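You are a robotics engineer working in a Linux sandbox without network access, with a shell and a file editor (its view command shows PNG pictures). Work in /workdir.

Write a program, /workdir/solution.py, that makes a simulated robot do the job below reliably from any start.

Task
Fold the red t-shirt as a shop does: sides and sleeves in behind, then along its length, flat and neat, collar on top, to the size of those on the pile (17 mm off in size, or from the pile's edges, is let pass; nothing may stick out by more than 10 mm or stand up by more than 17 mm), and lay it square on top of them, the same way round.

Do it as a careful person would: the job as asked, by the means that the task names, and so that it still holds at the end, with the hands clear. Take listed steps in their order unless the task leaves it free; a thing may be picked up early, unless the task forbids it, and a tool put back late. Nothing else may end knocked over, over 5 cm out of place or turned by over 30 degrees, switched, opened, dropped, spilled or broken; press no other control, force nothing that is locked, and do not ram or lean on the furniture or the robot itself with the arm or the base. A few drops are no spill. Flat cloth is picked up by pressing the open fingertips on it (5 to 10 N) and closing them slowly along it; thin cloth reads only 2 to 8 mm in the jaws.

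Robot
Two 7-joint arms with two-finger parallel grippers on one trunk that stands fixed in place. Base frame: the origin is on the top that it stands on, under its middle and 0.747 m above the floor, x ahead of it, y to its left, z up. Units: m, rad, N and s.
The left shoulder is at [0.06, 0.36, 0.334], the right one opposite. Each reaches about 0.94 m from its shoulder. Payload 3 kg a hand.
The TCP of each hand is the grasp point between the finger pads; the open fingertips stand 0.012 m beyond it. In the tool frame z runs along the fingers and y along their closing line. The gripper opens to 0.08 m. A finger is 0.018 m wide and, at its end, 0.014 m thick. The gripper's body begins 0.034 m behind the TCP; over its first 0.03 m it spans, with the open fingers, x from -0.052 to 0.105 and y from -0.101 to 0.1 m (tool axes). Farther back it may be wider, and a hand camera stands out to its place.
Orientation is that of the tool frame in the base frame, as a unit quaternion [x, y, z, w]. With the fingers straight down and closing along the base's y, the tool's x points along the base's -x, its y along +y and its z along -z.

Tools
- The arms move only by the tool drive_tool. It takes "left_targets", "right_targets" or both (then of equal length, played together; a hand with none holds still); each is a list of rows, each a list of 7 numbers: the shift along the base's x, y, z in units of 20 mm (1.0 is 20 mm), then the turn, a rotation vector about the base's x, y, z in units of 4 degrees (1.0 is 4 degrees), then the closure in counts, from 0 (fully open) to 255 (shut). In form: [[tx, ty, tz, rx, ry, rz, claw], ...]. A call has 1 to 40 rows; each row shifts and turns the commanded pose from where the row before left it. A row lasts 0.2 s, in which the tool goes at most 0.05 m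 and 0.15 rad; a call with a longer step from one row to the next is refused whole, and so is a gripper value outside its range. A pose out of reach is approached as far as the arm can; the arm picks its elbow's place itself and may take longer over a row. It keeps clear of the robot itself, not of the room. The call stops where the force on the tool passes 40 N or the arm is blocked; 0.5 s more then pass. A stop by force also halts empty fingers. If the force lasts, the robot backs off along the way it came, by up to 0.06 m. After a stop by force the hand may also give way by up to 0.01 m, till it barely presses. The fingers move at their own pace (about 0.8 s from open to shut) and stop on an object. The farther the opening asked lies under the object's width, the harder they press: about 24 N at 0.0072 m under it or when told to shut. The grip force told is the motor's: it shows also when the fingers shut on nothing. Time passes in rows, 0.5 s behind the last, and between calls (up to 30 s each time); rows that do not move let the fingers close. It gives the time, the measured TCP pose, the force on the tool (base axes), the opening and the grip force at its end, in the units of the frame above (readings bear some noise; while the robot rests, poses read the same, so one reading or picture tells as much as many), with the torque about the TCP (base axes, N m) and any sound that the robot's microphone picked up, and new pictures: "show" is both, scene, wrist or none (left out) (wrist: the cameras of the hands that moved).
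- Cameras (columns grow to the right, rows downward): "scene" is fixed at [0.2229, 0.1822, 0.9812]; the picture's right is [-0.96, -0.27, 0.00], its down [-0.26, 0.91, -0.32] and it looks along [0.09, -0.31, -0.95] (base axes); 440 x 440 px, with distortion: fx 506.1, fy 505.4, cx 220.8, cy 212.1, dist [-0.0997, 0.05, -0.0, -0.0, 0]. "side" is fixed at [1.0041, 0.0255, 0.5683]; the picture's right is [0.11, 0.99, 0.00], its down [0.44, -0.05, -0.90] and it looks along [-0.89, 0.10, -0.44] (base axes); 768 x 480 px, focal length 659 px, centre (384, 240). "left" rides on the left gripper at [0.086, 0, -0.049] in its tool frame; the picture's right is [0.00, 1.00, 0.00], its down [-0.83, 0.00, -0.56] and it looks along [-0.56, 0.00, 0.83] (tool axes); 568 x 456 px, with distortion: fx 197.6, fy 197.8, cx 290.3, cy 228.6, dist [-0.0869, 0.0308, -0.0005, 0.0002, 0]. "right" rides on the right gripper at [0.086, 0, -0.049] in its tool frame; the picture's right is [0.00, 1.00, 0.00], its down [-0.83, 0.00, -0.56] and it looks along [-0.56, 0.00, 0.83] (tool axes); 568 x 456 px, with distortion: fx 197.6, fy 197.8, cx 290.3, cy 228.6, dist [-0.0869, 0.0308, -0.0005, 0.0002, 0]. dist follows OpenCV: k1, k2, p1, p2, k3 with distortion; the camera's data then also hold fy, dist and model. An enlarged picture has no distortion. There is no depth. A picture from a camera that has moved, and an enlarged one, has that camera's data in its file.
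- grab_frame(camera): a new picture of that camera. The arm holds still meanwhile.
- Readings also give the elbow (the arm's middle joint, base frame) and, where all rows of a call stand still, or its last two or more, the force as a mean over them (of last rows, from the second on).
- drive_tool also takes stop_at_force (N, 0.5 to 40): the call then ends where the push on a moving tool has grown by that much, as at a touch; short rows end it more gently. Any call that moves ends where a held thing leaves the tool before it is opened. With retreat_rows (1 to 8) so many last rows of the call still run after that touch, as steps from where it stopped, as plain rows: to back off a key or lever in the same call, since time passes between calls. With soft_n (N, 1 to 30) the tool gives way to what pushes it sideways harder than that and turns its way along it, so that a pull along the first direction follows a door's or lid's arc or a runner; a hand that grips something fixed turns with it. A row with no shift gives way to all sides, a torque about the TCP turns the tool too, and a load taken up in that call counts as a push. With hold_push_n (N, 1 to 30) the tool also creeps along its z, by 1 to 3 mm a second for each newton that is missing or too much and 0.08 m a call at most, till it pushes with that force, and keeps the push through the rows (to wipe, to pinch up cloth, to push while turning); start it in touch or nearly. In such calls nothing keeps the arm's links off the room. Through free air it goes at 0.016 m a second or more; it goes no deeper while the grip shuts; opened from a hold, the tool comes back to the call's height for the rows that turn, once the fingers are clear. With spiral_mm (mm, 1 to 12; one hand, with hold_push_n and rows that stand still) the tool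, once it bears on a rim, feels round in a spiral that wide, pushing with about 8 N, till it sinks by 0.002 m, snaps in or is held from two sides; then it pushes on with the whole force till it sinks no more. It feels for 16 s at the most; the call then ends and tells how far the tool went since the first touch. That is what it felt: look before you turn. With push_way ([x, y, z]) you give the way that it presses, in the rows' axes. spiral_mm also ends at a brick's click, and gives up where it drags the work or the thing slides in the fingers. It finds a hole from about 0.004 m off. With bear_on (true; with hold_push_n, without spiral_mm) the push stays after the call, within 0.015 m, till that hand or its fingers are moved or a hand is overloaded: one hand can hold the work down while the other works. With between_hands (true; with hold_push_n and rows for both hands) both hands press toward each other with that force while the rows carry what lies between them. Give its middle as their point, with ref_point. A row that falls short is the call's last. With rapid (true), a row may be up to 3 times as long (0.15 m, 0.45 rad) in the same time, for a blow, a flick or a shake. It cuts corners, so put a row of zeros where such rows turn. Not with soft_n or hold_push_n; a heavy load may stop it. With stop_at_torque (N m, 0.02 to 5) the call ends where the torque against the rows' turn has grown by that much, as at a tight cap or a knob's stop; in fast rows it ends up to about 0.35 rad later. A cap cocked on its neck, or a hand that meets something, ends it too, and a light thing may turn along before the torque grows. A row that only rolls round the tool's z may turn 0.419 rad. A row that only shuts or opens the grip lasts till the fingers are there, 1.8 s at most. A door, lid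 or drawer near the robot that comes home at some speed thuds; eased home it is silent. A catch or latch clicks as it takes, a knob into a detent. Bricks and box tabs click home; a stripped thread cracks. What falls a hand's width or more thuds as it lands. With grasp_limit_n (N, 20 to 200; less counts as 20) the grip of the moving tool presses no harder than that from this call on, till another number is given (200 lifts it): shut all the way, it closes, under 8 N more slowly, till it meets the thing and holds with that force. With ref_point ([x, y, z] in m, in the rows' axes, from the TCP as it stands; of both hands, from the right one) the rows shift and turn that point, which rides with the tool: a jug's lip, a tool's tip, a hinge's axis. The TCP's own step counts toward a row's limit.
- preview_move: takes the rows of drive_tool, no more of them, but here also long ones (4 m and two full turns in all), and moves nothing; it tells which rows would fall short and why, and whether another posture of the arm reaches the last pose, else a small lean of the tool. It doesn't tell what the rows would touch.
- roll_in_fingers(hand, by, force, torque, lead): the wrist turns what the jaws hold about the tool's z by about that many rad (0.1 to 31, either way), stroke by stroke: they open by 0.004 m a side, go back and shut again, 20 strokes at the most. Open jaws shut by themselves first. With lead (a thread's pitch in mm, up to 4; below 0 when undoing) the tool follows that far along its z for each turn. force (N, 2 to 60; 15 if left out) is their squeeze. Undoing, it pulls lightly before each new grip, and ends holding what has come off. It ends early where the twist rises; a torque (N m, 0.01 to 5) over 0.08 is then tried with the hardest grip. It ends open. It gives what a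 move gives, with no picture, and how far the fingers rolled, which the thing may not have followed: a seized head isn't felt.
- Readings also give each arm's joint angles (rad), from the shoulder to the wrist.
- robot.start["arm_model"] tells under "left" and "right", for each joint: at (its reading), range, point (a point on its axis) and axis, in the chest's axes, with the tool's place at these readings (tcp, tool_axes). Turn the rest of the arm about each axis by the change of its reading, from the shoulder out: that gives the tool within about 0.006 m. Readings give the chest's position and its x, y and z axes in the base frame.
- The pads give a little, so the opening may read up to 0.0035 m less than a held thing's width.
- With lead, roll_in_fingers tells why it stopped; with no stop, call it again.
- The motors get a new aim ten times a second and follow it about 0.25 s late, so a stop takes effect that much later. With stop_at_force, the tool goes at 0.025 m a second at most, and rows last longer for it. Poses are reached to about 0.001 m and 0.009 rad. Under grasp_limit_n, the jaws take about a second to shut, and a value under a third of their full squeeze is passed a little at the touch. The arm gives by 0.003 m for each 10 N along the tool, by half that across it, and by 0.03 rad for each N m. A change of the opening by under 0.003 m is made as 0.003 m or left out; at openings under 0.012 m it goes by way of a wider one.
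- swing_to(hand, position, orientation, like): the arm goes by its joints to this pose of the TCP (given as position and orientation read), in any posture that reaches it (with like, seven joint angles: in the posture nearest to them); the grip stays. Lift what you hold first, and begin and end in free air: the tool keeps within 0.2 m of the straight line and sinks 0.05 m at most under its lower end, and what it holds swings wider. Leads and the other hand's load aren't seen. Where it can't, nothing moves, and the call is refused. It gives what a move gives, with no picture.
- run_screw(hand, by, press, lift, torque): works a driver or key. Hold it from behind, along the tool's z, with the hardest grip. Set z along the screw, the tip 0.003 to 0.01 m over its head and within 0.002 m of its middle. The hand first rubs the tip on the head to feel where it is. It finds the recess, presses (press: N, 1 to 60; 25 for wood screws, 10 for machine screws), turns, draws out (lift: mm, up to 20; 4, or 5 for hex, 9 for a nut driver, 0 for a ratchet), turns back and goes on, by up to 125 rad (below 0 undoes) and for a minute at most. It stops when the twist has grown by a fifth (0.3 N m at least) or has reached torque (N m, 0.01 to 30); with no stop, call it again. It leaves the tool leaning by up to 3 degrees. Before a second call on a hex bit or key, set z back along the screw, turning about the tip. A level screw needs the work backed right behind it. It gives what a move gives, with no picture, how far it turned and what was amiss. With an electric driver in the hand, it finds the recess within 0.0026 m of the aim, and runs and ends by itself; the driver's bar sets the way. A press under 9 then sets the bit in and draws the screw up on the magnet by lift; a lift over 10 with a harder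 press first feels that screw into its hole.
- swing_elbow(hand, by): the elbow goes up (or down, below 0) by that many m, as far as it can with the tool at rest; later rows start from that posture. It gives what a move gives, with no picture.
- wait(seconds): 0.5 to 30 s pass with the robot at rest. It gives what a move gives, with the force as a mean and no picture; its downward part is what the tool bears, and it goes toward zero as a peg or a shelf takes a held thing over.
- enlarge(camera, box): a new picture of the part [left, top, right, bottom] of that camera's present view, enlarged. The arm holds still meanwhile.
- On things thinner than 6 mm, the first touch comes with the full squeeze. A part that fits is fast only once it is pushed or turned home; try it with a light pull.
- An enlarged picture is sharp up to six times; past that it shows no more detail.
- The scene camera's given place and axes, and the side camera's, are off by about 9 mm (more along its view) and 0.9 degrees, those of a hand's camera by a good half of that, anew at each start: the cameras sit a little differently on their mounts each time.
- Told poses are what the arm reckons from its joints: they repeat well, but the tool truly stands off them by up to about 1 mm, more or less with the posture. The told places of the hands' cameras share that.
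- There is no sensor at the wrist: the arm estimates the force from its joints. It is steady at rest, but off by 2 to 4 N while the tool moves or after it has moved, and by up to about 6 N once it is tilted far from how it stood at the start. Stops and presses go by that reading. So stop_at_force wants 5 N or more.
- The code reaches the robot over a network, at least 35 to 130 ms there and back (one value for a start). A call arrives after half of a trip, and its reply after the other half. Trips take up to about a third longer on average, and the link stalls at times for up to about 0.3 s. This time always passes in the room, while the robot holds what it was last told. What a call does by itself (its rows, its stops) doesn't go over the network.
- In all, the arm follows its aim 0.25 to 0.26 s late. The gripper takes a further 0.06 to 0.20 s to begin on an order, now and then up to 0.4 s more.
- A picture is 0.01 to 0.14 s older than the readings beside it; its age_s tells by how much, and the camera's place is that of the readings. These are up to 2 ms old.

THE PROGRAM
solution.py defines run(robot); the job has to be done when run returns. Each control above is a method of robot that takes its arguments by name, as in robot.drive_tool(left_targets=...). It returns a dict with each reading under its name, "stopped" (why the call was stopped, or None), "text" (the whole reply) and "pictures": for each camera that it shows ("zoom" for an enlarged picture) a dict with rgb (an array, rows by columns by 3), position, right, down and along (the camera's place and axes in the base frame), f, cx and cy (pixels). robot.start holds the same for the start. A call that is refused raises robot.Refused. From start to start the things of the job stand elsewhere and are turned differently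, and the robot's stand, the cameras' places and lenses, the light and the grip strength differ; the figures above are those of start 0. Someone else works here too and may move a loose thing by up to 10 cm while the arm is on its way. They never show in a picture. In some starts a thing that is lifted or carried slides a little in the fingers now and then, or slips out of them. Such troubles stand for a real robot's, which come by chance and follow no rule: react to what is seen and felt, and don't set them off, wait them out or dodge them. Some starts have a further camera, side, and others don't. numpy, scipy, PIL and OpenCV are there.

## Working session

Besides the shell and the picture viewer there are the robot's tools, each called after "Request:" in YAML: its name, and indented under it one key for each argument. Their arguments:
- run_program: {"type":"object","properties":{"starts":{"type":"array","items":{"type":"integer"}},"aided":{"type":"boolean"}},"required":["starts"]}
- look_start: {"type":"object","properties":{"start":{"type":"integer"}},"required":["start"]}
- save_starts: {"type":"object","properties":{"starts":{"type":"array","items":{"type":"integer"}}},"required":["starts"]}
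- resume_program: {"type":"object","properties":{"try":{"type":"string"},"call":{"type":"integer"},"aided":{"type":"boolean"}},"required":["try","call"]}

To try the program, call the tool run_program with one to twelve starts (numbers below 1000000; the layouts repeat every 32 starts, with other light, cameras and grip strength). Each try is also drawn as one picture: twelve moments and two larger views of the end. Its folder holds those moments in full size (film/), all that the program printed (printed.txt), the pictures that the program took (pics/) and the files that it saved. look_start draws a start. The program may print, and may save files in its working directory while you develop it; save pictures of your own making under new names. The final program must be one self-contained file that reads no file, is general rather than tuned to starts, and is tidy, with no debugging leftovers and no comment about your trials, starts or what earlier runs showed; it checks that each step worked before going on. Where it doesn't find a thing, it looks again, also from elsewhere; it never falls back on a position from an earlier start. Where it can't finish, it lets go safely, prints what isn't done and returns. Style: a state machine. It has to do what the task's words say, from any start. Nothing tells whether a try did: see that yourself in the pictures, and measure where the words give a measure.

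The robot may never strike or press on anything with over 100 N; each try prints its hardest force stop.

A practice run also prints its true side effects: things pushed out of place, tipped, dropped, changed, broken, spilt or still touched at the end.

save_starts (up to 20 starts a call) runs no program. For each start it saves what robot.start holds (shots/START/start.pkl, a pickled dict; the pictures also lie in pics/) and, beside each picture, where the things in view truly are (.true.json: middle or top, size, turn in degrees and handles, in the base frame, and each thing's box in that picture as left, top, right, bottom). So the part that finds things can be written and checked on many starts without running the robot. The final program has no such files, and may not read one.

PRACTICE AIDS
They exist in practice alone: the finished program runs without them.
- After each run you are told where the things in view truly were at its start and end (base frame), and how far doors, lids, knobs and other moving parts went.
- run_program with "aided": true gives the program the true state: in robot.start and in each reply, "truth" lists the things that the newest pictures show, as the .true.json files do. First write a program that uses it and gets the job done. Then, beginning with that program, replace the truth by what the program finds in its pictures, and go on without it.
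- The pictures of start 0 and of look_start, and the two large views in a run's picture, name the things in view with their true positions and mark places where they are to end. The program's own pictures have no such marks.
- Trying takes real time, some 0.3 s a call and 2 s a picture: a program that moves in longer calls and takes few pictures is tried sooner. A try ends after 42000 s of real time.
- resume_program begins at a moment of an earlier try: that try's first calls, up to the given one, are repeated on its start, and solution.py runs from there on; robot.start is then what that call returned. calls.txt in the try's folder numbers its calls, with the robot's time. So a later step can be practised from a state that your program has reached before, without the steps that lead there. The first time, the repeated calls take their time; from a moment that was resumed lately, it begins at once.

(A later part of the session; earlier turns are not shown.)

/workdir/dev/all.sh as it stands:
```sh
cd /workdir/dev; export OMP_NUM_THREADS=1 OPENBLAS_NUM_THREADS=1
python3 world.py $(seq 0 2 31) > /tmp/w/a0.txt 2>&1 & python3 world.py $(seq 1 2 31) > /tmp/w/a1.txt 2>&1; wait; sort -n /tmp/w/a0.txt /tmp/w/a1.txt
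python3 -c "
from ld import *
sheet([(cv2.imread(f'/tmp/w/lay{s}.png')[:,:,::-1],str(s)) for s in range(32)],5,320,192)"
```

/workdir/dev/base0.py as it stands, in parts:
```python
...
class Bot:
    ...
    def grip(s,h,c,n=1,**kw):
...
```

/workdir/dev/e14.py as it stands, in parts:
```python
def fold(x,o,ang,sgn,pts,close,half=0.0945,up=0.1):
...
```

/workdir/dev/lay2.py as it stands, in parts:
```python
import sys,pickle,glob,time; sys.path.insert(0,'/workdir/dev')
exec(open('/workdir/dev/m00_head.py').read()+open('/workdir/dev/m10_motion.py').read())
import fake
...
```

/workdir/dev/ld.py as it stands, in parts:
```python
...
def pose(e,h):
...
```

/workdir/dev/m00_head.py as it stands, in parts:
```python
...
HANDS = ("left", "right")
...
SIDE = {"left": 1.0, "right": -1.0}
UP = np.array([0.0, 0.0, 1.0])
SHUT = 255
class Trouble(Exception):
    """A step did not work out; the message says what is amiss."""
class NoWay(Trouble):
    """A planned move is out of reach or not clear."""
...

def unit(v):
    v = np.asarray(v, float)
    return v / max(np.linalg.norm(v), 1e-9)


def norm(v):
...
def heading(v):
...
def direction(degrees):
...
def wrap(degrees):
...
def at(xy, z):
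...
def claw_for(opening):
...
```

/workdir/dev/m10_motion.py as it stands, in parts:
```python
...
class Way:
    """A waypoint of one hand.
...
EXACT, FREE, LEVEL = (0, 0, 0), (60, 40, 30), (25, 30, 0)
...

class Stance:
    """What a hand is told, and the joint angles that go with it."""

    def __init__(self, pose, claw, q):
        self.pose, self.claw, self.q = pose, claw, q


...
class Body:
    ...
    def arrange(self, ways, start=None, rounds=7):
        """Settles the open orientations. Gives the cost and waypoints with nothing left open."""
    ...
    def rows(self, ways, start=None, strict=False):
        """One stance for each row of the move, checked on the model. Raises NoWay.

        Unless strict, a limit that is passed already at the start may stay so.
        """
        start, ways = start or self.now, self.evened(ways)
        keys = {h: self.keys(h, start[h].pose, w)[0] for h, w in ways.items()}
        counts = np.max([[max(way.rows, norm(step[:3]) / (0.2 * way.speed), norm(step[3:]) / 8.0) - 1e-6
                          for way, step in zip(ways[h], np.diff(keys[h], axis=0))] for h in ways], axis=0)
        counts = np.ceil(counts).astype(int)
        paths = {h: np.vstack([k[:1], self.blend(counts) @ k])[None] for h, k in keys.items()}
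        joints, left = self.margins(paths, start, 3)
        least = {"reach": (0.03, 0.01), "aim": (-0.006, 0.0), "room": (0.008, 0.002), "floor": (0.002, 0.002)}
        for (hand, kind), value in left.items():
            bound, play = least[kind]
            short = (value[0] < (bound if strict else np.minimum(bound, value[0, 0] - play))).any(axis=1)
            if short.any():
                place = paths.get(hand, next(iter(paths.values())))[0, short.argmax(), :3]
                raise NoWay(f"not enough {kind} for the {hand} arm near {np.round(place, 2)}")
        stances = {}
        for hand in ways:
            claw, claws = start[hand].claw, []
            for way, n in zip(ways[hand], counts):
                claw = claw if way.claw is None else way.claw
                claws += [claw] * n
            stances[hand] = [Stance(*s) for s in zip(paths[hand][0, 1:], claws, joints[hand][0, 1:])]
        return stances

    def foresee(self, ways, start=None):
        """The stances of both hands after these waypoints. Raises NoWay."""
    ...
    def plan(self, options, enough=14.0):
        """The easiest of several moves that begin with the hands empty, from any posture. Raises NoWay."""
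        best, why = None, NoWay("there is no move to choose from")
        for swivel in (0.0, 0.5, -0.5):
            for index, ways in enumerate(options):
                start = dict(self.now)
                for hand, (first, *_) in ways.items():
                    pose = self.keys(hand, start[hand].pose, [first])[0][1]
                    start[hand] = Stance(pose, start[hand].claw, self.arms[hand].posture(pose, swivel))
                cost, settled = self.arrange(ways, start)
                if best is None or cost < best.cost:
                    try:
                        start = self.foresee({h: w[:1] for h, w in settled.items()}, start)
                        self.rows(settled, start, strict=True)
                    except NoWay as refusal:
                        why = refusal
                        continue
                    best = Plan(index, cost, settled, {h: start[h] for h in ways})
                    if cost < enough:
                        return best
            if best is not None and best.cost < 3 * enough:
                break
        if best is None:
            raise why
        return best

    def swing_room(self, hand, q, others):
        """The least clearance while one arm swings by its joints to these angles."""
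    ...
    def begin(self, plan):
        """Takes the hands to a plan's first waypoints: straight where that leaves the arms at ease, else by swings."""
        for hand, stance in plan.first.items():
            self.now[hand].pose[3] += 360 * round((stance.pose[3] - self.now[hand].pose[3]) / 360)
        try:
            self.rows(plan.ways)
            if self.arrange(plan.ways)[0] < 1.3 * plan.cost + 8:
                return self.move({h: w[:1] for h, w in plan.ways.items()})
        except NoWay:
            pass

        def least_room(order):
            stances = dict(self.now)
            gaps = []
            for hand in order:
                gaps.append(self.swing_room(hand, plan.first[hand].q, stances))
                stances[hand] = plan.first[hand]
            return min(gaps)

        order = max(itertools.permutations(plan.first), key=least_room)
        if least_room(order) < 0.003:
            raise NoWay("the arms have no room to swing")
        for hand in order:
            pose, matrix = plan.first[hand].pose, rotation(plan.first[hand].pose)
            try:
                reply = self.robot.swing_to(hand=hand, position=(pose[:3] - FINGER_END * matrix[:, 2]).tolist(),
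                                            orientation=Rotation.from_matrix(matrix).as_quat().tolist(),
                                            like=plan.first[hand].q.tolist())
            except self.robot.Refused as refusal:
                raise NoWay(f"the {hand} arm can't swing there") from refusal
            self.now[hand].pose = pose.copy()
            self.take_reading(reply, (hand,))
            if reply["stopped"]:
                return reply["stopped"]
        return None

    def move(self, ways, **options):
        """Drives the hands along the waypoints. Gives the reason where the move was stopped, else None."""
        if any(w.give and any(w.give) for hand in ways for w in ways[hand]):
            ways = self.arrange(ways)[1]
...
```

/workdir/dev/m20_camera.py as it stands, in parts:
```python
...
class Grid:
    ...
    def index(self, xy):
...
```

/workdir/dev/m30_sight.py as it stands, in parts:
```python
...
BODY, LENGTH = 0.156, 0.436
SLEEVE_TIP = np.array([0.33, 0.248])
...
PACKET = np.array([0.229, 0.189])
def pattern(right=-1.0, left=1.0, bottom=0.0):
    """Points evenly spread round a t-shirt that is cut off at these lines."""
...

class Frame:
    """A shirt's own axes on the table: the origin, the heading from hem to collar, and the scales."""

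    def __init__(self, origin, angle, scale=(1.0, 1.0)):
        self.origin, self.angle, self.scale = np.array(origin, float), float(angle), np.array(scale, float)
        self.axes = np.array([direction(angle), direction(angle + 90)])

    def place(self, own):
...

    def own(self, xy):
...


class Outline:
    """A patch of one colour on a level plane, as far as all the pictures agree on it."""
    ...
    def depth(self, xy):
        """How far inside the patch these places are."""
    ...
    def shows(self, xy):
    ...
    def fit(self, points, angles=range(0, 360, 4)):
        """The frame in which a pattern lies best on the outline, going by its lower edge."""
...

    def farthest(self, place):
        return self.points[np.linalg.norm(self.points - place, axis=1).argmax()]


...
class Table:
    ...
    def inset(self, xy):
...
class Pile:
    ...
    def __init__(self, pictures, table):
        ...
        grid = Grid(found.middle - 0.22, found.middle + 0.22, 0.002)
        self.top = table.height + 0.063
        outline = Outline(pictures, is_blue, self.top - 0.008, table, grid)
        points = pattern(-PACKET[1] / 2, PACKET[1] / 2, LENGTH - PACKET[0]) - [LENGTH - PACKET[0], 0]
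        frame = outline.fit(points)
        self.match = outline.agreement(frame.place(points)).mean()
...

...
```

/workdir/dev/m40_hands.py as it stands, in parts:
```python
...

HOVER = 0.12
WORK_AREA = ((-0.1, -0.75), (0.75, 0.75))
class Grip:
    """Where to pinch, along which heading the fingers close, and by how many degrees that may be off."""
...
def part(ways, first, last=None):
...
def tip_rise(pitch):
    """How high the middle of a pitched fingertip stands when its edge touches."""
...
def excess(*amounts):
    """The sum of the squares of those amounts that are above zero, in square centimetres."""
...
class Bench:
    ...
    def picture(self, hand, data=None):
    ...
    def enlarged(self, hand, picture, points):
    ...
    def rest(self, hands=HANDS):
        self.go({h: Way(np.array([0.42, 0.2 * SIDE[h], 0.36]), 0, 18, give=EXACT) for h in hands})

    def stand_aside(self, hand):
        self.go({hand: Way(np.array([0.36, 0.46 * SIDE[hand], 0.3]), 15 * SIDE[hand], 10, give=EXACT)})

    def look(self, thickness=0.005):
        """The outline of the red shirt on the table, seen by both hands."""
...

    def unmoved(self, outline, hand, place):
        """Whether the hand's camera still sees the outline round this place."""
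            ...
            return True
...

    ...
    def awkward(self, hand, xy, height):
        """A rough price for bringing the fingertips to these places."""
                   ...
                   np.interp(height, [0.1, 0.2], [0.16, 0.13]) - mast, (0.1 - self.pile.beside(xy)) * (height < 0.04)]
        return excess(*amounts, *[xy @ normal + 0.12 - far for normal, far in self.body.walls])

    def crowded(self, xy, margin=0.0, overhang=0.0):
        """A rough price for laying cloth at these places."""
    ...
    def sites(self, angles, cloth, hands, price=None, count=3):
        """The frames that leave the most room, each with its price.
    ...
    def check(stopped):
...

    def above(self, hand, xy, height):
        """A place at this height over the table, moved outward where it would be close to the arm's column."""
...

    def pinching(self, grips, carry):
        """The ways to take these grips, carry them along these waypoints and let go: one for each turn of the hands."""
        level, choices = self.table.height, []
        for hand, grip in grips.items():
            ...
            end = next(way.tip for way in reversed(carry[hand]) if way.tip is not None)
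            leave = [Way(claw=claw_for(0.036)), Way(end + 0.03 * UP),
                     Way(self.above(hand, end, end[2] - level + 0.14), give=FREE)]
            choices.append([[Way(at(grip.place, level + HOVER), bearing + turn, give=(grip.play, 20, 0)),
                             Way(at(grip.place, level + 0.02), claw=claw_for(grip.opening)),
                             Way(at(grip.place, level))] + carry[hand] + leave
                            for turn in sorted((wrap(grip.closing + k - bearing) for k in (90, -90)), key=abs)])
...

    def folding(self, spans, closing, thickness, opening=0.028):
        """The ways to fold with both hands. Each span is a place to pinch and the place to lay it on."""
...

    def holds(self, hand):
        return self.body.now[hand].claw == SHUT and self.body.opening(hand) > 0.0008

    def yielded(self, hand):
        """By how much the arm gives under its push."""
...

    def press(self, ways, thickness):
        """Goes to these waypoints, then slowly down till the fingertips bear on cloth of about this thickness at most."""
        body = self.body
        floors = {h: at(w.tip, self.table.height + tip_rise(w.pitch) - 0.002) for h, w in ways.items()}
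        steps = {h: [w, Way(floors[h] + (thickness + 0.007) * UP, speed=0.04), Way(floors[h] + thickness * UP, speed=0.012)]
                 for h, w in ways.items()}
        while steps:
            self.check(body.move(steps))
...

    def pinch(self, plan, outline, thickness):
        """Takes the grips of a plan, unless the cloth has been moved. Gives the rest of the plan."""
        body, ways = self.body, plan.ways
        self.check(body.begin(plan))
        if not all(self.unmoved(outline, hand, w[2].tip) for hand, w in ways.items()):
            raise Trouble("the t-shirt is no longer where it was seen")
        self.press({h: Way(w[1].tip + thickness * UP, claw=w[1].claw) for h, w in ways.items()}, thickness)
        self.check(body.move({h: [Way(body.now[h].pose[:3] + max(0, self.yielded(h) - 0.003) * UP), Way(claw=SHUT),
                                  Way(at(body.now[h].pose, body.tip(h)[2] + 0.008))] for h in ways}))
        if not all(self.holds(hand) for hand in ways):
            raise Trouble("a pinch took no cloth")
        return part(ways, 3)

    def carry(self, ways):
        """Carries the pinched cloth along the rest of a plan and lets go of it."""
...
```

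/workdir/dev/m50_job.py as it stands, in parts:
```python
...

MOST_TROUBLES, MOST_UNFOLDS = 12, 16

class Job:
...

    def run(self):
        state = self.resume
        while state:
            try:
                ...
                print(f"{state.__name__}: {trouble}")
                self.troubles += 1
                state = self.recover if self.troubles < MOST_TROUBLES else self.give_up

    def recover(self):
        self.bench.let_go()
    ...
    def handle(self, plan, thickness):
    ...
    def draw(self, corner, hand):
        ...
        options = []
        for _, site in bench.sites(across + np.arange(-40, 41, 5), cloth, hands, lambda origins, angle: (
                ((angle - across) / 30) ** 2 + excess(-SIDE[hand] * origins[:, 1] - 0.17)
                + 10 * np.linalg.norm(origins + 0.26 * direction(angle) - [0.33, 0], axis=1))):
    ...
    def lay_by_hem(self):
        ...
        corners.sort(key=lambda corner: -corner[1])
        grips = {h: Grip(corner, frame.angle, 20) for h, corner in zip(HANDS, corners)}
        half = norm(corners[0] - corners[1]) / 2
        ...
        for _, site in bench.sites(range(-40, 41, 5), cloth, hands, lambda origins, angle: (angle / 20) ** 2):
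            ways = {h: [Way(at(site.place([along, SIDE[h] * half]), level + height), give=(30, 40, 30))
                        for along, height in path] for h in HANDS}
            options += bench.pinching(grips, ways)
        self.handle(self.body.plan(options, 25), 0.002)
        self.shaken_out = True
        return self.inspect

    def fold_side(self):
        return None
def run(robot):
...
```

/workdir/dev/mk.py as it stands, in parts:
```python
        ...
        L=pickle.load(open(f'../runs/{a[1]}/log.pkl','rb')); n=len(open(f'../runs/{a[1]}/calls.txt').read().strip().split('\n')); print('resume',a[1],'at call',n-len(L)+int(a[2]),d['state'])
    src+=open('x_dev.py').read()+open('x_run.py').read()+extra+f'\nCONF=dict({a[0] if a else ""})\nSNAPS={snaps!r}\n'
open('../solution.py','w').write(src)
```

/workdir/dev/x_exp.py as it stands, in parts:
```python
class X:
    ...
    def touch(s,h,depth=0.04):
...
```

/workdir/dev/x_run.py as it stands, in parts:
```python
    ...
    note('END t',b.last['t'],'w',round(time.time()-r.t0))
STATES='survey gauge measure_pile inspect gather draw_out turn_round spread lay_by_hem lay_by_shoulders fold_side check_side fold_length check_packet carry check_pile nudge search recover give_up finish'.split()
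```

```bash
cd /workdir/dev; python3 - <<'EOF'
s=open('m10_motion.py').read()
a=s.index("        try:\n            self.rows(plan.ways)\n"); b=s.index("        for hand in order:\n            pose, matrix")
s=s[:a]+'''
        def least_room(order):
            stances = dict(self.now)
            gaps = []
            for hand in order:
                gaps.append(self.swing_room(hand, plan.first[hand].q, stances))
                stances[hand] = plan.first[hand]
            return min(gaps)

        order = max(itertools.permutations(plan.first), key=least_room)
        can_swing = least_room(order) > 0.003
        try:
            self.rows(plan.ways)
            if not can_swing or self.arrange(plan.ways)[0] < 1.3 * plan.cost + 8:
                return self.move({h: w[:1] for h, w in plan.ways.items()})
        except NoWay:
            if not can_swing:
                return self.begin_from_afar(plan)
        return self.swing(plan.first, order)

    def begin_from_afar(self, plan):
        """Takes up a plan's postures in the open, and goes on from there to its first waypoints."""
        outward = {h: [Way(rest_place(h))] for h in plan.first}
        stances = self.foresee(outward, {**self.now, **plan.first})
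        return self.swing(stances, plan.first) or self.move({h: w[:1] for h, w in plan.ways.items()})

    def swing(self, stances, order):
'''+s[b:].replace("plan.first[hand]","stances[hand]")
s=s.replace('''class Stance:''','''def rest_place(hand):
    return np.array([0.42, 0.2 * SIDE[hand], 0.36])


class Stance:''').replace("best.cost < 3 * enough","best.cost < 4 * enough")
open('m10_motion.py','w').write(s)

s=open('m30_sight.py').read()
s=s.replace('''    def farthest(self, place):''','''    def edge(self, frame, axis, side, first, last):
        """The frame's own places on the edge that faces along one of its axes, from first to last on the other."""
        own = frame.own(self.points)
        slices = [own[np.abs(own[:, 1 - axis] - mark) < 0.003] for mark in np.arange(first, last, 0.006)]
        places = [cells[np.argmax(side * cells[:, axis])] for cells in slices if len(cells)]
        if len(places) < len(slices) / 2:
            raise Untidy("the t-shirt has lost its shape")
        return np.array(places)

    def farthest(self, place):''')
s=s.replace('''        self.top = table.height + 0.063
        outline = Outline(pictures, is_blue, self.top - 0.008, table, grid)
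        points = pattern(-PACKET[1] / 2, PACKET[1] / 2, LENGTH - PACKET[0]) - [LENGTH - PACKET[0], 0]
''','''        self.top = table.height + 0.063
        outline = Outline(pictures, is_blue, self.top - 0.008, table, grid)
        points = packet_pattern()
''').replace('''class Frame:''','''def packet_pattern():
    """Points round a folded t-shirt, counted from the middle of its fold."""
    return pattern(-PACKET[1] / 2, PACKET[1] / 2, LENGTH - PACKET[0]) - [LENGTH - PACKET[0], 0]


class Frame:''')
open('m30_sight.py','w').write(s)
s=open('m00_head.py').read()
s=s.replace('''def unit(v):''','''class Untidy(Trouble):
    """The folds came out so badly that the t-shirt has to be spread out again."""


def unit(v):''')
open('m00_head.py','w').write(s)

s=open('m40_hands.py').read()
s=s.replace("HOVER = 0.12","HOVER = 0.09").replace("Way(np.array([0.42, 0.2 * SIDE[h], 0.36]), 0, 18","Way(rest_place(h), 0, 18").replace("np.array([0.36, 0.46 * SIDE[hand], 0.3]), 15 * SIDE[hand], 10","np.array([0.31, 0.58 * SIDE[hand], 0.3]), 40 * SIDE[hand], 10")
s=s.replace("        return excess(*amounts, *[xy @ normal + 0.12 - far for normal, far in self.body.walls])","        return (excess(*amounts, *[xy @ normal + 0.12 - far for normal, far in self.body.walls])\n                + 0.05 * (height < 0.1) * excess(0.31 - own, 0.25 - mast))")
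a=s.index("    def above(self"); b=s.index("    def pinching(")
s=s[:a]+s[b:]
s=s.replace('''            leave = [Way(claw=claw_for(0.036)), Way(end + 0.03 * UP),
                     Way(self.above(hand, end, end[2] - level + 0.14), give=FREE)]''','''            leave = [Way(claw=claw_for(grip.opening)), Way(end + 0.03 * UP),
                     Way(end + 0.05 * UP + 0.06 * unit(rest_place(hand) - end), give=FREE)]''')
s=s.replace('''    def pinch(self, plan, outline, thickness):
        """Takes the grips of a plan, unless the cloth has been moved. Gives the rest of the plan."""
        body, ways = self.body, plan.ways
''','''    def touch(self, plan, outline, thickness):
        """Sets the fingertips on the cloth as planned, unless it has been moved. Gives the places for a light push."""
        body, ways = self.body, plan.ways
''').replace('''        self.check(body.move({h: [Way(body.now[h].pose[:3] + max(0, self.yielded(h) - 0.003) * UP), Way(claw=SHUT),
                                  Way(at(body.now[h].pose, body.tip(h)[2] + 0.008))] for h in ways}))
        if not all(self.holds(hand) for hand in ways):
            raise Trouble("a pinch took no cloth")
        return part(ways, 3)
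''','''        return {h: body.now[h].pose[:3] + max(0, self.yielded(h) - 0.003) * UP for h in ways}

    def pinch(self, plan, outline, thickness):
        """Takes the grips of a plan. Gives the rest of the plan."""
        self.check(self.body.move({h: [Way(tip), Way(claw=SHUT), Way(tip + 0.011 * UP)]
                                   for h, tip in self.touch(plan, outline, thickness).items()}))
        if not all(self.holds(hand) for hand in plan.ways):
            raise Trouble("a pinch took no cloth")
        return part(plan.ways, 3)

    def push(self, plan, outline, thickness):
        """Slides the cloth under the open fingertips along a plan."""
        self.check(self.body.move({
            h: [Way(tip)] + [Way(at(w.tip, tip[2]), w.yaw, speed=w.speed) for w in plan.ways[h][3:-3]]
            + [Way(w.tip + (tip[2] - plan.ways[h][2].tip[2]) * UP, w.yaw, w.pitch, w.roll, EXACT) for w in plan.ways[h][-2:]]
            for h, tip in self.touch(plan, outline, thickness).items()}))
''')
s=s.replace('''    def press(self, ways, thickness):
        """Goes to these waypoints, then slowly down till the fingertips bear on cloth of about this thickness at most."""
        body = self.body
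        floors = {h: at(w.tip, self.table.height + tip_rise(w.pitch) - 0.002) for h, w in ways.items()}
        steps = {h: [w, Way(floors[h] + (thickness + 0.007) * UP, speed=0.04), Way(floors[h] + thickness * UP, speed=0.012)]
                 for h, w in ways.items()}
''','''    def press(self, ways, thickness):
        """Goes gently down toward these waypoints till the fingertips bear on cloth of at most this thickness."""
        body = self.body
        floors = {h: w.tip + (tip_rise(w.pitch) - 0.002) * UP for h, w in ways.items()}
        steps = {h: [Way(floors[h] + (thickness + left) * UP, claw=w.claw, speed=speed)
                     for left, speed in ((0.022, 0.15), (0.007, 0.04), (0.0, 0.012))] for h, w in ways.items()}
''').replace("self.press({h: Way(w[1].tip + thickness * UP, claw=w[1].claw) for h, w in ways.items()}, thickness)","self.press({h: w[2] for h, w in ways.items()}, thickness)")
s=s.replace('''Way(at(grip.place, level + 0.02), claw=claw_for(grip.opening)),
                             Way(at(grip.place, level))] + carry[hand] + leave''','''Way(at(grip.place, level + 0.03)), Way(at(grip.place, level), claw=claw_for(grip.opening))]
                            + carry[hand] + leave''').replace("def pinching(self, grips, carry):","def pinching(self, grips, carry, level=None):").replace("        level, choices = self.table.height, []","        level, choices = self.table.height if level is None else level, []")
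s=s.replace('''    def holds(self, hand):''','''    def sliding(self, places, frame, goal):
        """The ways to slide cloth from one frame to another with both hands, on two of these places of its own."""
        turn, middle = wrap(goal.angle - frame.angle), places.mean(axis=0)
        steps = int(abs(turn) // 15) + 1
        paths = np.array([Frame((1 - share) * frame.place(middle) + share * goal.place(middle),
                                frame.angle + share * turn).place(places - middle) for share in np.linspace(0, 1, steps + 1)])
        left, right = ((self.awkward(h, paths, 0) + excess(0.035 - self.table.inset(paths))).max(axis=0) for h in HANDS)
        apart = paths[:, :, None] - paths[:, None]
        prices = left[:, None] + right + (0.3 * excess(0.24 - np.linalg.norm(apart, axis=-1))
                                          + 0.02 * excess(0.15 - apart[..., 1])).max(axis=0)
        options = []
        for pair in zip(*np.unravel_index(np.argsort(prices, axis=None)[:9:4], prices.shape)):
            options += self.pinching(
                {h: Grip(paths[0, i], heading(paths[:, i].mean(axis=0) - self.body.arms[h].foot) + 90 - turn / 2, 60, 0.02)
                 for h, i in zip(HANDS, pair)},
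                {h: [Way(at(place, self.table.height), spin=turn / steps, speed=0.1) for place in paths[1:, i]]
                 for h, i in zip(HANDS, pair)})
        return options

    def holds(self, hand):''')
s=s.replace('''    def unmoved(self''','''    def look_down(self, hand, place, height):
        """A close picture of this place from straight above."""
        bearing = heading(place - self.body.arms[hand].foot)
        self.check(self.body.begin(self.body.plan([
            {hand: [Way(at(place + 0.063 * direction(yaw), height + 0.25), yaw, 18, give=EXACT)]}
            for yaw in bearing + np.array([0, 30, -30, 70, -70])])))
        corners = np.array([at(place + 0.2 * direction(a), height) for a in range(0, 360, 30)])
        return self.enlarged(hand, self.picture(hand), corners)

    def unmoved(self''')
open('m40_hands.py','w').write(s)

s=open('m50_job.py').read()
s=s.replace("across + np.arange(-40, 41, 5)","across + np.arange(-45, 46, 5)").replace("excess(-SIDE[hand] * origins[:, 1] - 0.17)","0.1 * excess(-SIDE[hand] * origins[:, 1] - 0.22)")
s=s.replace("grips = {h: Grip(corner, frame.angle, 20) for h, corner in zip(HANDS, corners)}","angle = heading(corners[0] - corners[1]) - 90\n        grips = {h: Grip(corner, angle + 30 * SIDE[h], 35) for h, corner in zip(HANDS, corners)}")
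s=s.replace('''                        for along, height in path] for h in HANDS}
''','''                        for along, height in path] for h in HANDS}
            for first, *_ in ways.values():
                first.spin = wrap(site.angle - angle)
''').replace("give=(30, 40, 30))\n                        for along","give=(15, 40, 30))\n                        for along")
s=s.replace('''                self.troubles += 1
''','''                self.troubles += 1
                if isinstance(trouble, Untidy):
                    self.resume = self.inspect
''')
a=s.index("    def fold_side(self):"); b=s.index("\n\ndef run(")
s=s[:a]+'''    # Folding

    def shape(self):
        return pattern(self.edges.get(-1, -1.0), self.edges.get(1, 1.0))

    def check_folds(self):
        """Finds the shirt as it should lie by now, measures its side folds and chooses the next fold."""
        self.resume = self.check_folds
        outline = self.outline = self.bench.look()
        fitted = outline.fit(self.shape(), self.frame.angle + np.arange(-60, 61, 4))
        frame = self.frame = Frame(fitted.origin, fitted.angle)
        self.creases = {}
        for side, wanted in self.edges.items():
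            edge = outline.edge(frame, 1, side, 0.02, 0.39)
            self.creases[side] = np.poly1d(np.polyfit(*edge.T, 1))
            if np.abs(edge[:, 1] - wanted).max() > 0.025:
                raise Untidy("a side fold is not straight")
        return self.fold_side if len(self.edges) < 2 else self.fold_length

    def side_spans(self, side):
        """Where to pinch the hem and the sleeve of one side, and where to lay them, in the shirt's own axes."""
        own, spans = self.frame.own(self.outline.points) * [1, side], []
        for place in (own[np.argmax(own[:, 1] - own[:, 0])] + [0.012, -0.009],
                      own[np.argmax(own[:, 1] - 0.3 * np.abs(own[:, 0] - SLEEVE_TIP[0]))] + [-0.003, -0.012]):
            crease = side * self.creases[-side](place[0]) + WIDTH if self.edges else WIDTH / 2
            spans.append([place, [place[0], 2 * (crease + SIDE_DRIFT) - place[1]]])
        return np.array(spans) * [1, side]

    def fold_side(self):
        """Folds a side in over the back, sleeve and all."""
        self.frame = Frame(self.frame.origin, self.frame.angle)
        spans = {side: self.side_spans(side) for side in (1, -1) if side not in self.edges}
        side = min(spans, key=lambda s: self.fold_price(self.frame.place(spans[s])))
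        plan = self.plan_fold(spans[side], 90, 0.014)
        if plan is None:
            return self.slide
        self.handle(plan, 0.002)
        self.edges[side] = spans[side][..., 1].mean() - side * SIDE_DRIFT
        return self.check_folds

    def fold_length(self):
        """Folds the upper half back over the lower one, so that the collar comes to lie on top."""
        top = self.outline.edge(self.frame, 0, 1, self.creases[-1](0.4), self.creases[1](0.4))
        crease = top[:, 0].max() - PACKET[0]
        spans = []
        for side in (1, -1):
            across = self.creases[side](0.4) - side * 0.016
            along = np.interp(across, top[:, 1], top[:, 0]) - 0.01
            landing = 2 * (crease + LENGTH_DRIFT) - along
            spans.append([[along, across], [landing, across + np.mean([c(landing) - c(along) for c in self.creases.values()])]])
        plan = self.plan_fold(np.array(spans), 0, 0.02)
        if plan is None:
            return self.slide
        self.handle(plan, 0.008)
        self.frame = Frame(self.frame.place([crease, np.mean(list(self.edges.values()))]), self.frame.angle + 180)
        return self.check_packet

    def fold_price(self, spans):
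        """A rough price for a fold with these spans; leading axes are kept."""
        prices = []
        for left, right in itertools.permutations(np.moveaxis(spans, -3, 0)):
            prices.append(self.bench.awkward("left", left, 0) + self.bench.awkward("right", right, 0)
                          + 0.05 * excess(right[..., 1] - left[..., 1] - 0.04))
        return np.min(np.sum(prices, axis=-1), axis=0) + 4 * excess(0.022 - self.bench.table.inset(spans)).sum(axis=(-1, -2))

    def plan_fold(self, spans, closing, thickness):
        """The plan for a fold. Where there is no room for it, gives None and sets the goal to slide the shirt to."""
        bench, frame = self.bench, self.frame

        def planned(site):
            try:
                return self.body.plan(bench.folding(site.place(spans), site.angle + closing, thickness), 30)
            except NoWay:
                return None

        plan = planned(frame) if bench.table.inset(frame.place(spans)).min() > 0.012 else None
        if plan is not None:
            return plan
        cloth = self.shape()[::10]
        middle = cloth.mean(axis=0)

        def price(origins, angle):
            turn = Frame((0, 0), angle)
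            shifts = origins + turn.place(middle) - frame.place(middle)
            halfway = Frame(frame.place(middle), (angle + frame.angle) / 2).place(cloth - middle) + shifts[:, None] / 2
            return (self.fold_price(origins[:, None, None] + turn.place(spans)) + ((angle - frame.angle) / 40) ** 2
                    + 0.02 * excess(np.linalg.norm(shifts, axis=1)) + bench.crowded(halfway, -0.01, 0.1).sum(axis=1))

        overhangs = np.full(len(cloth), 0.06 * (len(self.edges) < 2))
        for _, self.goal in bench.sites(frame.angle + np.arange(-90, 91, 6), np.c_[cloth, overhangs], {}, price, 5):
            if planned(self.goal) is not None:
                return None
        raise NoWay("there is no room for the next fold")

    def slide(self):
        """Slides the flat shirt to where there is room for the next fold."""
        places = self.frame.own(self.outline.grid.xy[::20, ::20].reshape(-1, 2))
        places = places[(self.outline.depth(self.frame.place(places)) > 0.03) & (places[:, 0] < 0.38)]
        self.bench.push(self.body.plan(self.bench.sliding(places, self.frame, self.goal), 20), self.outline,
                        0.002 + 0.005 * len(self.edges))
        self.frame = self.goal
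        return self.check_folds

    def check_packet(self):
        self.resume = self.check_packet
        outline = self.outline = self.bench.look(0.014)
        self.frame = outline.fit(packet_pattern(), self.frame.angle + np.arange(-40, 41, 4))
        return None
'''+s[b:]
s=s.replace("MOST_TROUBLES, MOST","WIDTH, SIDE_DRIFT, LENGTH_DRIFT = 0.186, 0.008, 0.008\nMOST_TROUBLES, MOST")
open('m50_job.py','w').write(s)
s=open('x_run.py').read()
s=s.replace("fold_side check_side","fold_side check_folds slide")
open('x_run.py','w').write(s)
EOF
V=1 python3 world.py 0 && time V=1 sh all.sh | cut -c1-330
```

```text
0 draw_out 2 spread 3 lay_by_hem 2 fold_side 1 fold_side 2 fold_length 38 slide 3 fold_length 24 !!! not enough room for the other arm near [0.48 0.2  0.18]
0 draw_out 2 spread 3 lay_by_hem 2 fold_side 1 fold_side 2 fold_length 38 slide 3 fold_length 24 !!! not enough room for the other arm near [0.48 0.2  0.18]
1 draw_out 1 spread 4 lay_by_hem 2 fold_side 2 fold_side 1 !!! a side fold is not straight
2 draw_out 6 spread 10 lay_by_hem 15/3s fold_side 5 fold_side 38 fold_length [room for the other arm near [ 0.4  -0.16  0.08] 5s] 21 slide 2 fold_length 17
3 draw_out 1 spread 13 lay_by_hem 4 fold_side 1 !!! a side fold is not straight
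4 draw_out gather 0 draw_out 1 spread 4 lay_by_hem 6 fold_side 3 fold_side 31 fold_length 74/4s !!! not enough aim for the left arm near [0.12 0.07 0.05]
5 draw_out gather 0 draw_out 1 spread 2 lay_by_hem [reach for the left arm near [0.29 0.53 0.08] 33s] !!! not enough reach for the left arm near [0.29 0.53 0.08]
6 draw_out 16 spread 2 lay_by_hem 18 fold_side 29 fold_side 20 fold_length 26 slide 3 fold_length 21 !!! not enough room for the other arm near [ 0.36 -0.17  0.17]
7 draw_out gather 0 draw_out 1 spread 4 lay_by_hem 3 fold_side 1 fold_side 21 fold_length 47
8 draw_out 1 spread 3 lay_by_hem 2 fold_side 1 fold_side 2 fold_length [room for the other arm near [ 0.52 -0.08  0.08] 5s] 37 slide 4 fold_length 25
9 draw_out 1 spread 14 lay_by_hem 5 fold_side 11 !!! a side fold is not straight
10 draw_out 1 spread 8 lay_by_hem 5 fold_side 2 fold_side 19 fold_length [room for the left arm near [ 0.09 -0.07  0.12] 6s] 45/4s slide 11 fold_length 52 !!! not enough room for the other arm near [ 0.27 -0.12  0.14]
11 draw_out 1 spread 12 lay_by_hem 26/11s fold_side 35 fold_side 3 slide 31 fold_side 3 fold_length 104/4s !!! not enough room for the other arm near [0.3  0.21 0.13]
12 draw_out 1 spread 4 lay_by_hem 4 fold_side 2 fold_side 15 fold_length 94/4s
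13 draw_out 1 spread 14 lay_by_hem 4 fold_side 7 fold_side 10 fold_length 58 slide 7 fold_length 25
14 draw_out [reach for the right arm near [ 0.25 -0.06 -0.  ] 4s] gather 0 draw_out [reach for the right arm near [ 0.29 -0.09 -0.  ] 4s] gather 0 draw_out [reach for the right arm near [ 0.3 -0.1 -0. ] 4s] gather 0 draw_out [reach for the right arm near [ 0.3 -0.1 -0. ] 4s] gather 0 draw_out [reach for the right arm near [ 0.3 
15 draw_out 2 spread 48/7s lay_by_hem 18/4s fold_side [reach for the left arm near [0.07 0.15 0.08] 5s] [room for the left arm near [-0.14 -0.13  0.08] 5s] [room for the left arm near [-0.1  -0.13  0.08] 5s] 32 slide [reach for the left arm near [0.17 0.12 0.08] 5s] !!! not enough reach for the left arm near [0.17 0.12 0.08]
16 draw_out 2 spread 3 lay_by_hem 6 fold_side 3 fold_side 9 fold_length [room for the left arm near [ 0.06 -0.07  0.03] 5s] 41 slide 5 fold_length 20
17 draw_out [room for the right arm near [ 0.01 -0.04  0.22] 3s] gather 0 draw_out [reach for the right arm near [-0.08 -0.13  0.1 ] 3s] gather 0 draw_out [reach for the right arm near [-0.03 -0.08  0.16] 3s] gather 0 draw_out [reach for the right arm near [-0.06 -0.11  0.13] 4s] gather 0 draw_out [room for the right arm near [-
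18 draw_out gather 0 draw_out 1 spread 3 lay_by_hem [reach for the left arm near [0.19 0.54 0.08] 35s] !!! not enough reach for the left arm near [0.19 0.54 0.08]
19 draw_out gather 0 draw_out 1 spread 4 lay_by_hem 18/4s fold_side 18 fold_side [reach for the left arm near [0.04 0.14 0.08] 4s] 1 slide 1 fold_side 1 fold_length [room for the left arm near [0.6  0.05 0.08] 5s] 64 slide 4 fold_length 64 !!! not enough room for the other arm near [0.46 0.22 0.15]
20 draw_out gather 0 draw_out 1 spread 6 lay_by_hem 3 fold_side 2 fold_side 21 fold_length 47
21 draw_out gather 0 draw_out 1 spread 4 lay_by_hem 4 fold_side 2 fold_side 19 fold_length 74
22 draw_out 1 spread 3 lay_by_hem 2 fold_side 3 fold_side 1 !!! a side fold is not straight
23 draw_out 2 spread 4 lay_by_hem 7 fold_side 3 fold_side 9 fold_length [room for the other arm near [ 0.46 -0.11  0.08] 5s] 54/3s slide 2 fold_length 34
24 draw_out 1 spread 11 lay_by_hem 2 fold_side 1 fold_side 2 fold_length [room for the other arm near [ 0.52 -0.08  0.08] 5s] 37 slide 4 fold_length 26 !!! not enough room for the other arm near [0.49 0.19 0.16]
25 draw_out 1 spread 3 lay_by_hem 2 fold_side 1 !!! a side fold is not straight
26 draw_out gather 0 draw_out 1 spread 4 lay_by_hem 17/4s fold_side 18 fold_side [reach for the left arm near [0.04 0.14 0.08] 4s] 1 slide 0 fold_side 1 fold_length [room for the left arm near [0.6  0.05 0.08] 4s] 55 slide 2 fold_length 54 !!! not enough room for the other arm near [0.46 0.23 0.15]
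27 draw_out 38/2s spread 2 lay_by_hem 8 fold_side 13 fold_side 5 !!! a side fold is not straight
28 draw_out 2 spread 9/3s lay_by_hem 7 fold_side 3 fold_side 12 fold_length [room for the left arm near [ 0.11 -0.06  0.11] 5s] 50 slide 11 fold_length [floor for the right arm near [ 0.33  0.22 -0.  ] 5s] 51 slide 0 fold_length 52 !!! not enough room for the other arm near [0.47 0.15 0.11]
29 draw_out 1 spread 14 lay_by_hem 40/10s fold_side 4 fold_side [reach for the right arm near [ 0.04 -0.14  0.08] 4s] 7 slide [room for the left arm near [ 0.06 -0.13  0.08] 4s] !!! not enough room for the left arm near [ 0.06 -0.13  0.08]
30 draw_out 2 spread 10 lay_by_hem 3 fold_side 1 fold_side 7 fold_length [room for the left arm near [ 0.1  -0.06  0.09] 5s] 60 slide 11 fold_length [floor for the right arm near [ 0.37  0.26 -0.  ] 5s] 71 slide 0 fold_length 38/4s
31 draw_out 1 spread 13 lay_by_hem 3 fold_side 1 fold_side 7 fold_length [room for the left arm near [ 0.11 -0.06  0.11] 5s] 45 slide 16 fold_length 45 !!! not enough room for the other arm near [0.49 0.18 0.11]
real	4m23.936s
user	8m18.333s
sys	0m4.477s
```

```bash
cd /workdir/dev; python3 - <<'EOF'
s=open('m30_sight.py').read()
s=s.replace('''        places = [cells[np.argmax(side * cells[:, axis])] for cells in slices if len(cells)]
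        if len(places) < len(slices) / 2:
            raise Untidy("the t-shirt has lost its shape")
        return np.array(places)
''','''        places = np.reshape([cells[np.argmax(side * cells[:, axis])] for cells in slices if len(cells)], (-1, 2))
        places = places[self.shows(frame.place(places))]
        if len(places) < len(slices) / 3:
            raise Untidy("the t-shirt has lost its shape")
        return places
''')
open('m30_sight.py','w').write(s)
s=open('m10_motion.py').read()
a=s.index("    def begin_from_afar"); b=s.index("    def swing(self")
s=s[:a]+'''    def begin_from_afar(self, plan):
        """Draws the hands back into the open, takes up a plan's postures there and goes on to its first waypoints."""
        outward = {h: [Way(rest_place(h))] for h in plan.first}
        stances = self.foresee(outward, {**self.now, **plan.first})
        return (self.move({h: [Way(rest_place(h), give=FREE)] for h in plan.first}) or self.swing(stances, plan.first)
                or self.move({h: w[:1] for h, w in plan.ways.items()}))

'''+s[b:]
open('m10_motion.py','w').write(s)
EOF
V=1 python3 world.py 0 1 3 22 && python3 mk.py "seconds=190,most=dict(draw_out=3,spread=2,gather=1,lay_by_hem=2,recover=1,fold_length=0),free=('inspect','check_folds')"
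```

```text
0 draw_out 2 spread 3 lay_by_hem 2 fold_side 1 fold_side 2 fold_length !!! the t-shirt has lost its shape
1 draw_out 1 spread 4 lay_by_hem 2 fold_side 2 fold_side 1 fold_length !!! the t-shirt has lost its shape
3 draw_out 1 spread 13 lay_by_hem 4 fold_side 1 fold_side 20 fold_length !!! the t-shirt has lost its shape
22 draw_out 1 spread 3 lay_by_hem 2 fold_side 3 fold_side 1 fold_length !!! the t-shirt has lost its shape
```

Request:
run_program:
  starts: [32,33,35,36,39,54]
  aided: true

```text
start 32: the program ran to its end; ended at 80 s after 62 calls; force stops 2, the hardest at 78 N; side effects: red tee is still touched; picture: runs/031_start32/film.png
truly, at the start (base frame, m): red t-shirt middle [0.292, 0.045, 0.014], its own corners (two of the hem, then the upper outer ends) [[0.328, 0.087, -0.004], [0.291, 0.038, -0.006], [0.236, 0.087, -0.006], [0.38, -0.041, -0.006]], the middle of its top edge [0.265, -0.006, -0.005], 22% lying open; folded blue t-shirt middle [0.279, 0.497, 0.045], turned 71.0 degrees; folded yellow t-shirt middle [0.271, 0.503, 0.023], turned 72.0 degrees; folded green t-shirt middle [0.275, 0.494, 0.003], turned 70.0 degrees
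truly, at the end (base frame, m): red t-shirt middle [0.348, -0.04, 0.004], its own corners (two of the hem, then the upper outer ends) [[0.367, 0.022, -0.006], [0.375, 0.2, -0.005], [0.297, 0.056, -0.006], [0.368, -0.295, -0.004]], the middle of its top edge [0.411, -0.082, -0.006], 49% lying open; folded green t-shirt middle [0.275, 0.494, 0.003], turned 70.0 degrees; folded blue t-shirt middle [0.279, 0.497, 0.045], turned 71.0 degrees; folded yellow t-shirt middle [0.271, 0.503, 0.023], turned 72.0 degrees
spread: a move was stopped: stopped in row 2 (right hand): the force on the tool passed its limit at 50 N (the readings are from after the stop); the commanded pose is now the measured one
spread: a move was stopped: stopped in row 2 (right hand): the force on the tool passed its limit at 78 N (the readings are from after the stop); the commanded pose is now the measured one

start 33: the program ran to its end; ended at 211 s after 123 calls; force stops 1, the hardest at 48 N; side effects: none; picture: runs/031_start33/film.png
truly, at the start (base frame, m): red t-shirt middle [0.221, 0.137, 0.02], its own corners (two of the hem, then the upper outer ends) [[0.274, 0.153, 0.001], [0.216, 0.132, 0.0], [0.197, 0.203, -0.001], [0.248, 0.017, -0.001]], the middle of its top edge [0.17, 0.109, 0.0], 22% lying open; folded blue t-shirt middle [0.216, 0.567, 0.05], turned 83.0 degrees; folded yellow t-shirt middle [0.206, 0.577, 0.029], turned 84.0 degrees; folded green t-shirt middle [0.212, 0.57, 0.008], turned 81.0 degrees
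truly, at the end (base frame, m): red t-shirt middle [0.368, -0.003, 0.0], its own corners (two of the hem, then the upper outer ends) [[0.136, -0.16, 0.001], [0.149, 0.155, 0.0], [0.48, 0.239, 0.005], [0.459, -0.236, 0.014]], the middle of its top edge [0.545, -0.002, -0.028], 95% lying open
lay_by_hem: a move was stopped: stopped in row 2 (left hand): the force on the tool passed its limit at 48 N (the readings are from after the stop); the commanded pose is now the measured one

start 35: the program ran to its end; ended at 105 s after 58 calls; force stops 0; side effects: none; picture: runs/031_start35/film.png
truly, at the start (base frame, m): red t-shirt middle [0.212, 0.062, 0.018], its own corners (two of the hem, then the upper outer ends) [[0.259, 0.093, -0.001], [0.209, 0.056, -0.003], [0.17, 0.119, -0.003], [0.273, -0.045, -0.003]], the middle of its top edge [0.172, 0.021, -0.002], 22% lying open; folded blue t-shirt middle [0.334, 0.395, 0.048], turned 63.0 degrees; folded yellow t-shirt middle [0.327, 0.401, 0.027], turned 65.0 degrees; folded green t-shirt middle [0.33, 0.392, 0.006], turned 62.0 degrees
truly, at the end (base frame, m): red t-shirt middle [0.312, 0.411, 0.051], its own corners (two of the hem, then the upper outer ends) [[0.368, 0.205, -0.003], [0.326, 0.333, 0.059], [0.289, 0.676, 0.001], [0.298, 0.251, 0.005]], the middle of its top edge [0.226, 0.455, 0.044], 41% lying open; folded blue t-shirt middle [0.334, 0.395, 0.048], turned 63.0 degrees; folded yellow t-shirt middle [0.327, 0.401, 0.027], turned 65.0 degrees; folded green t-shirt middle [0.33, 0.392, 0.006], turned 62.0 degrees
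lay_by_hem: not enough reach for the right arm near [-0.03 -0.18  0.04]
lay_by_hem: not enough reach for the right arm near [-0.03 -0.18  0.04]

start 36: the program ran to its end; ended at 190 s after 122 calls; force stops 0; side effects: none; picture: runs/031_start36/film.png
truly, at the start (base frame, m): red t-shirt middle [0.212, -0.065, 0.018], its own corners (two of the hem, then the upper outer ends) [[0.169, -0.099, -0.001], [0.215, -0.058, -0.002], [0.259, -0.117, -0.002], [0.142, 0.037, -0.002]], the middle of its top edge [0.248, -0.02, -0.002], 22% lying open; folded blue t-shirt middle [0.343, -0.422, 0.048], turned -82.0 degrees; folded yellow t-shirt middle [0.354, -0.425, 0.027], turned -81.0 degrees; folded green t-shirt middle [0.347, -0.423, 0.007], turned -84.0 degrees
truly, at the end (base frame, m): red t-shirt middle [0.324, 0.015, 0.005], its own corners (two of the hem, then the upper outer ends) [[0.116, -0.106, 0.018], [0.096, 0.03, 0.014], [0.435, 0.093, 0.019], [0.45, -0.034, 0.024]], the middle of its top edge [0.511, 0.064, -0.002], 53% lying open; folded blue t-shirt middle [0.343, -0.422, 0.048], turned -82.0 degrees; folded yellow t-shirt middle [0.354, -0.425, 0.027], turned -81.0 degrees; folded green t-shirt middle [0.347, -0.423, 0.007], turned -84.0 degrees

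start 39: the program ran to its end; ended at 131 s after 82 calls; force stops 0; side effects: none; picture: runs/031_start39/film.png
truly, at the start (base frame, m): red t-shirt middle [0.155, -0.117, 0.017], its own corners (two of the hem, then the upper outer ends) [[0.114, -0.155, -0.002], [0.157, -0.11, -0.003], [0.206, -0.165, -0.004], [0.076, -0.022, -0.003]], the middle of its top edge [0.187, -0.069, -0.003], 22% lying open; folded blue t-shirt middle [0.374, -0.514, 0.047], turned -105.0 degrees; folded yellow t-shirt middle [0.382, -0.517, 0.026], turned -103.0 degrees; folded green t-shirt middle [0.376, -0.509, 0.005], turned -106.0 degrees
truly, at the end (base frame, m): red t-shirt middle [0.38, -0.102, 0.008], its own corners (two of the hem, then the upper outer ends) [[0.448, -0.076, 0.037], [0.379, -0.294, 0.011], [0.355, -0.046, 0.02], [0.449, 0.072, -0.002]], the middle of its top edge [0.333, 0.046, 0.012], 41% lying open

start 54: the program ran to its end; ended at 172 s after 111 calls; force stops 0; side effects: none; picture: runs/031_start54/film.png
truly, at the start (base frame, m): red t-shirt middle [0.226, 0.037, 0.014], its own corners (two of the hem, then the upper outer ends) [[0.281, 0.049, -0.005], [0.221, 0.032, -0.006], [0.207, 0.105, -0.006], [0.245, -0.084, -0.006]], the middle of its top edge [0.174, 0.013, -0.006], 22% lying open; folded blue t-shirt middle [0.293, 0.499, 0.044], turned 67.0 degrees; folded yellow t-shirt middle [0.286, 0.506, 0.023], turned 68.0 degrees; folded green t-shirt middle [0.289, 0.497, 0.003], turned 65.0 degrees
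truly, at the end (base frame, m): red t-shirt middle [0.365, -0.017, -0.001], its own corners (two of the hem, then the upper outer ends) [[0.142, -0.039, 0.019], [0.144, 0.053, 0.012], [0.466, -0.053, 0.011], [0.478, 0.017, 0.007]], the middle of its top edge [0.543, -0.035, -0.033], 53% lying open
```

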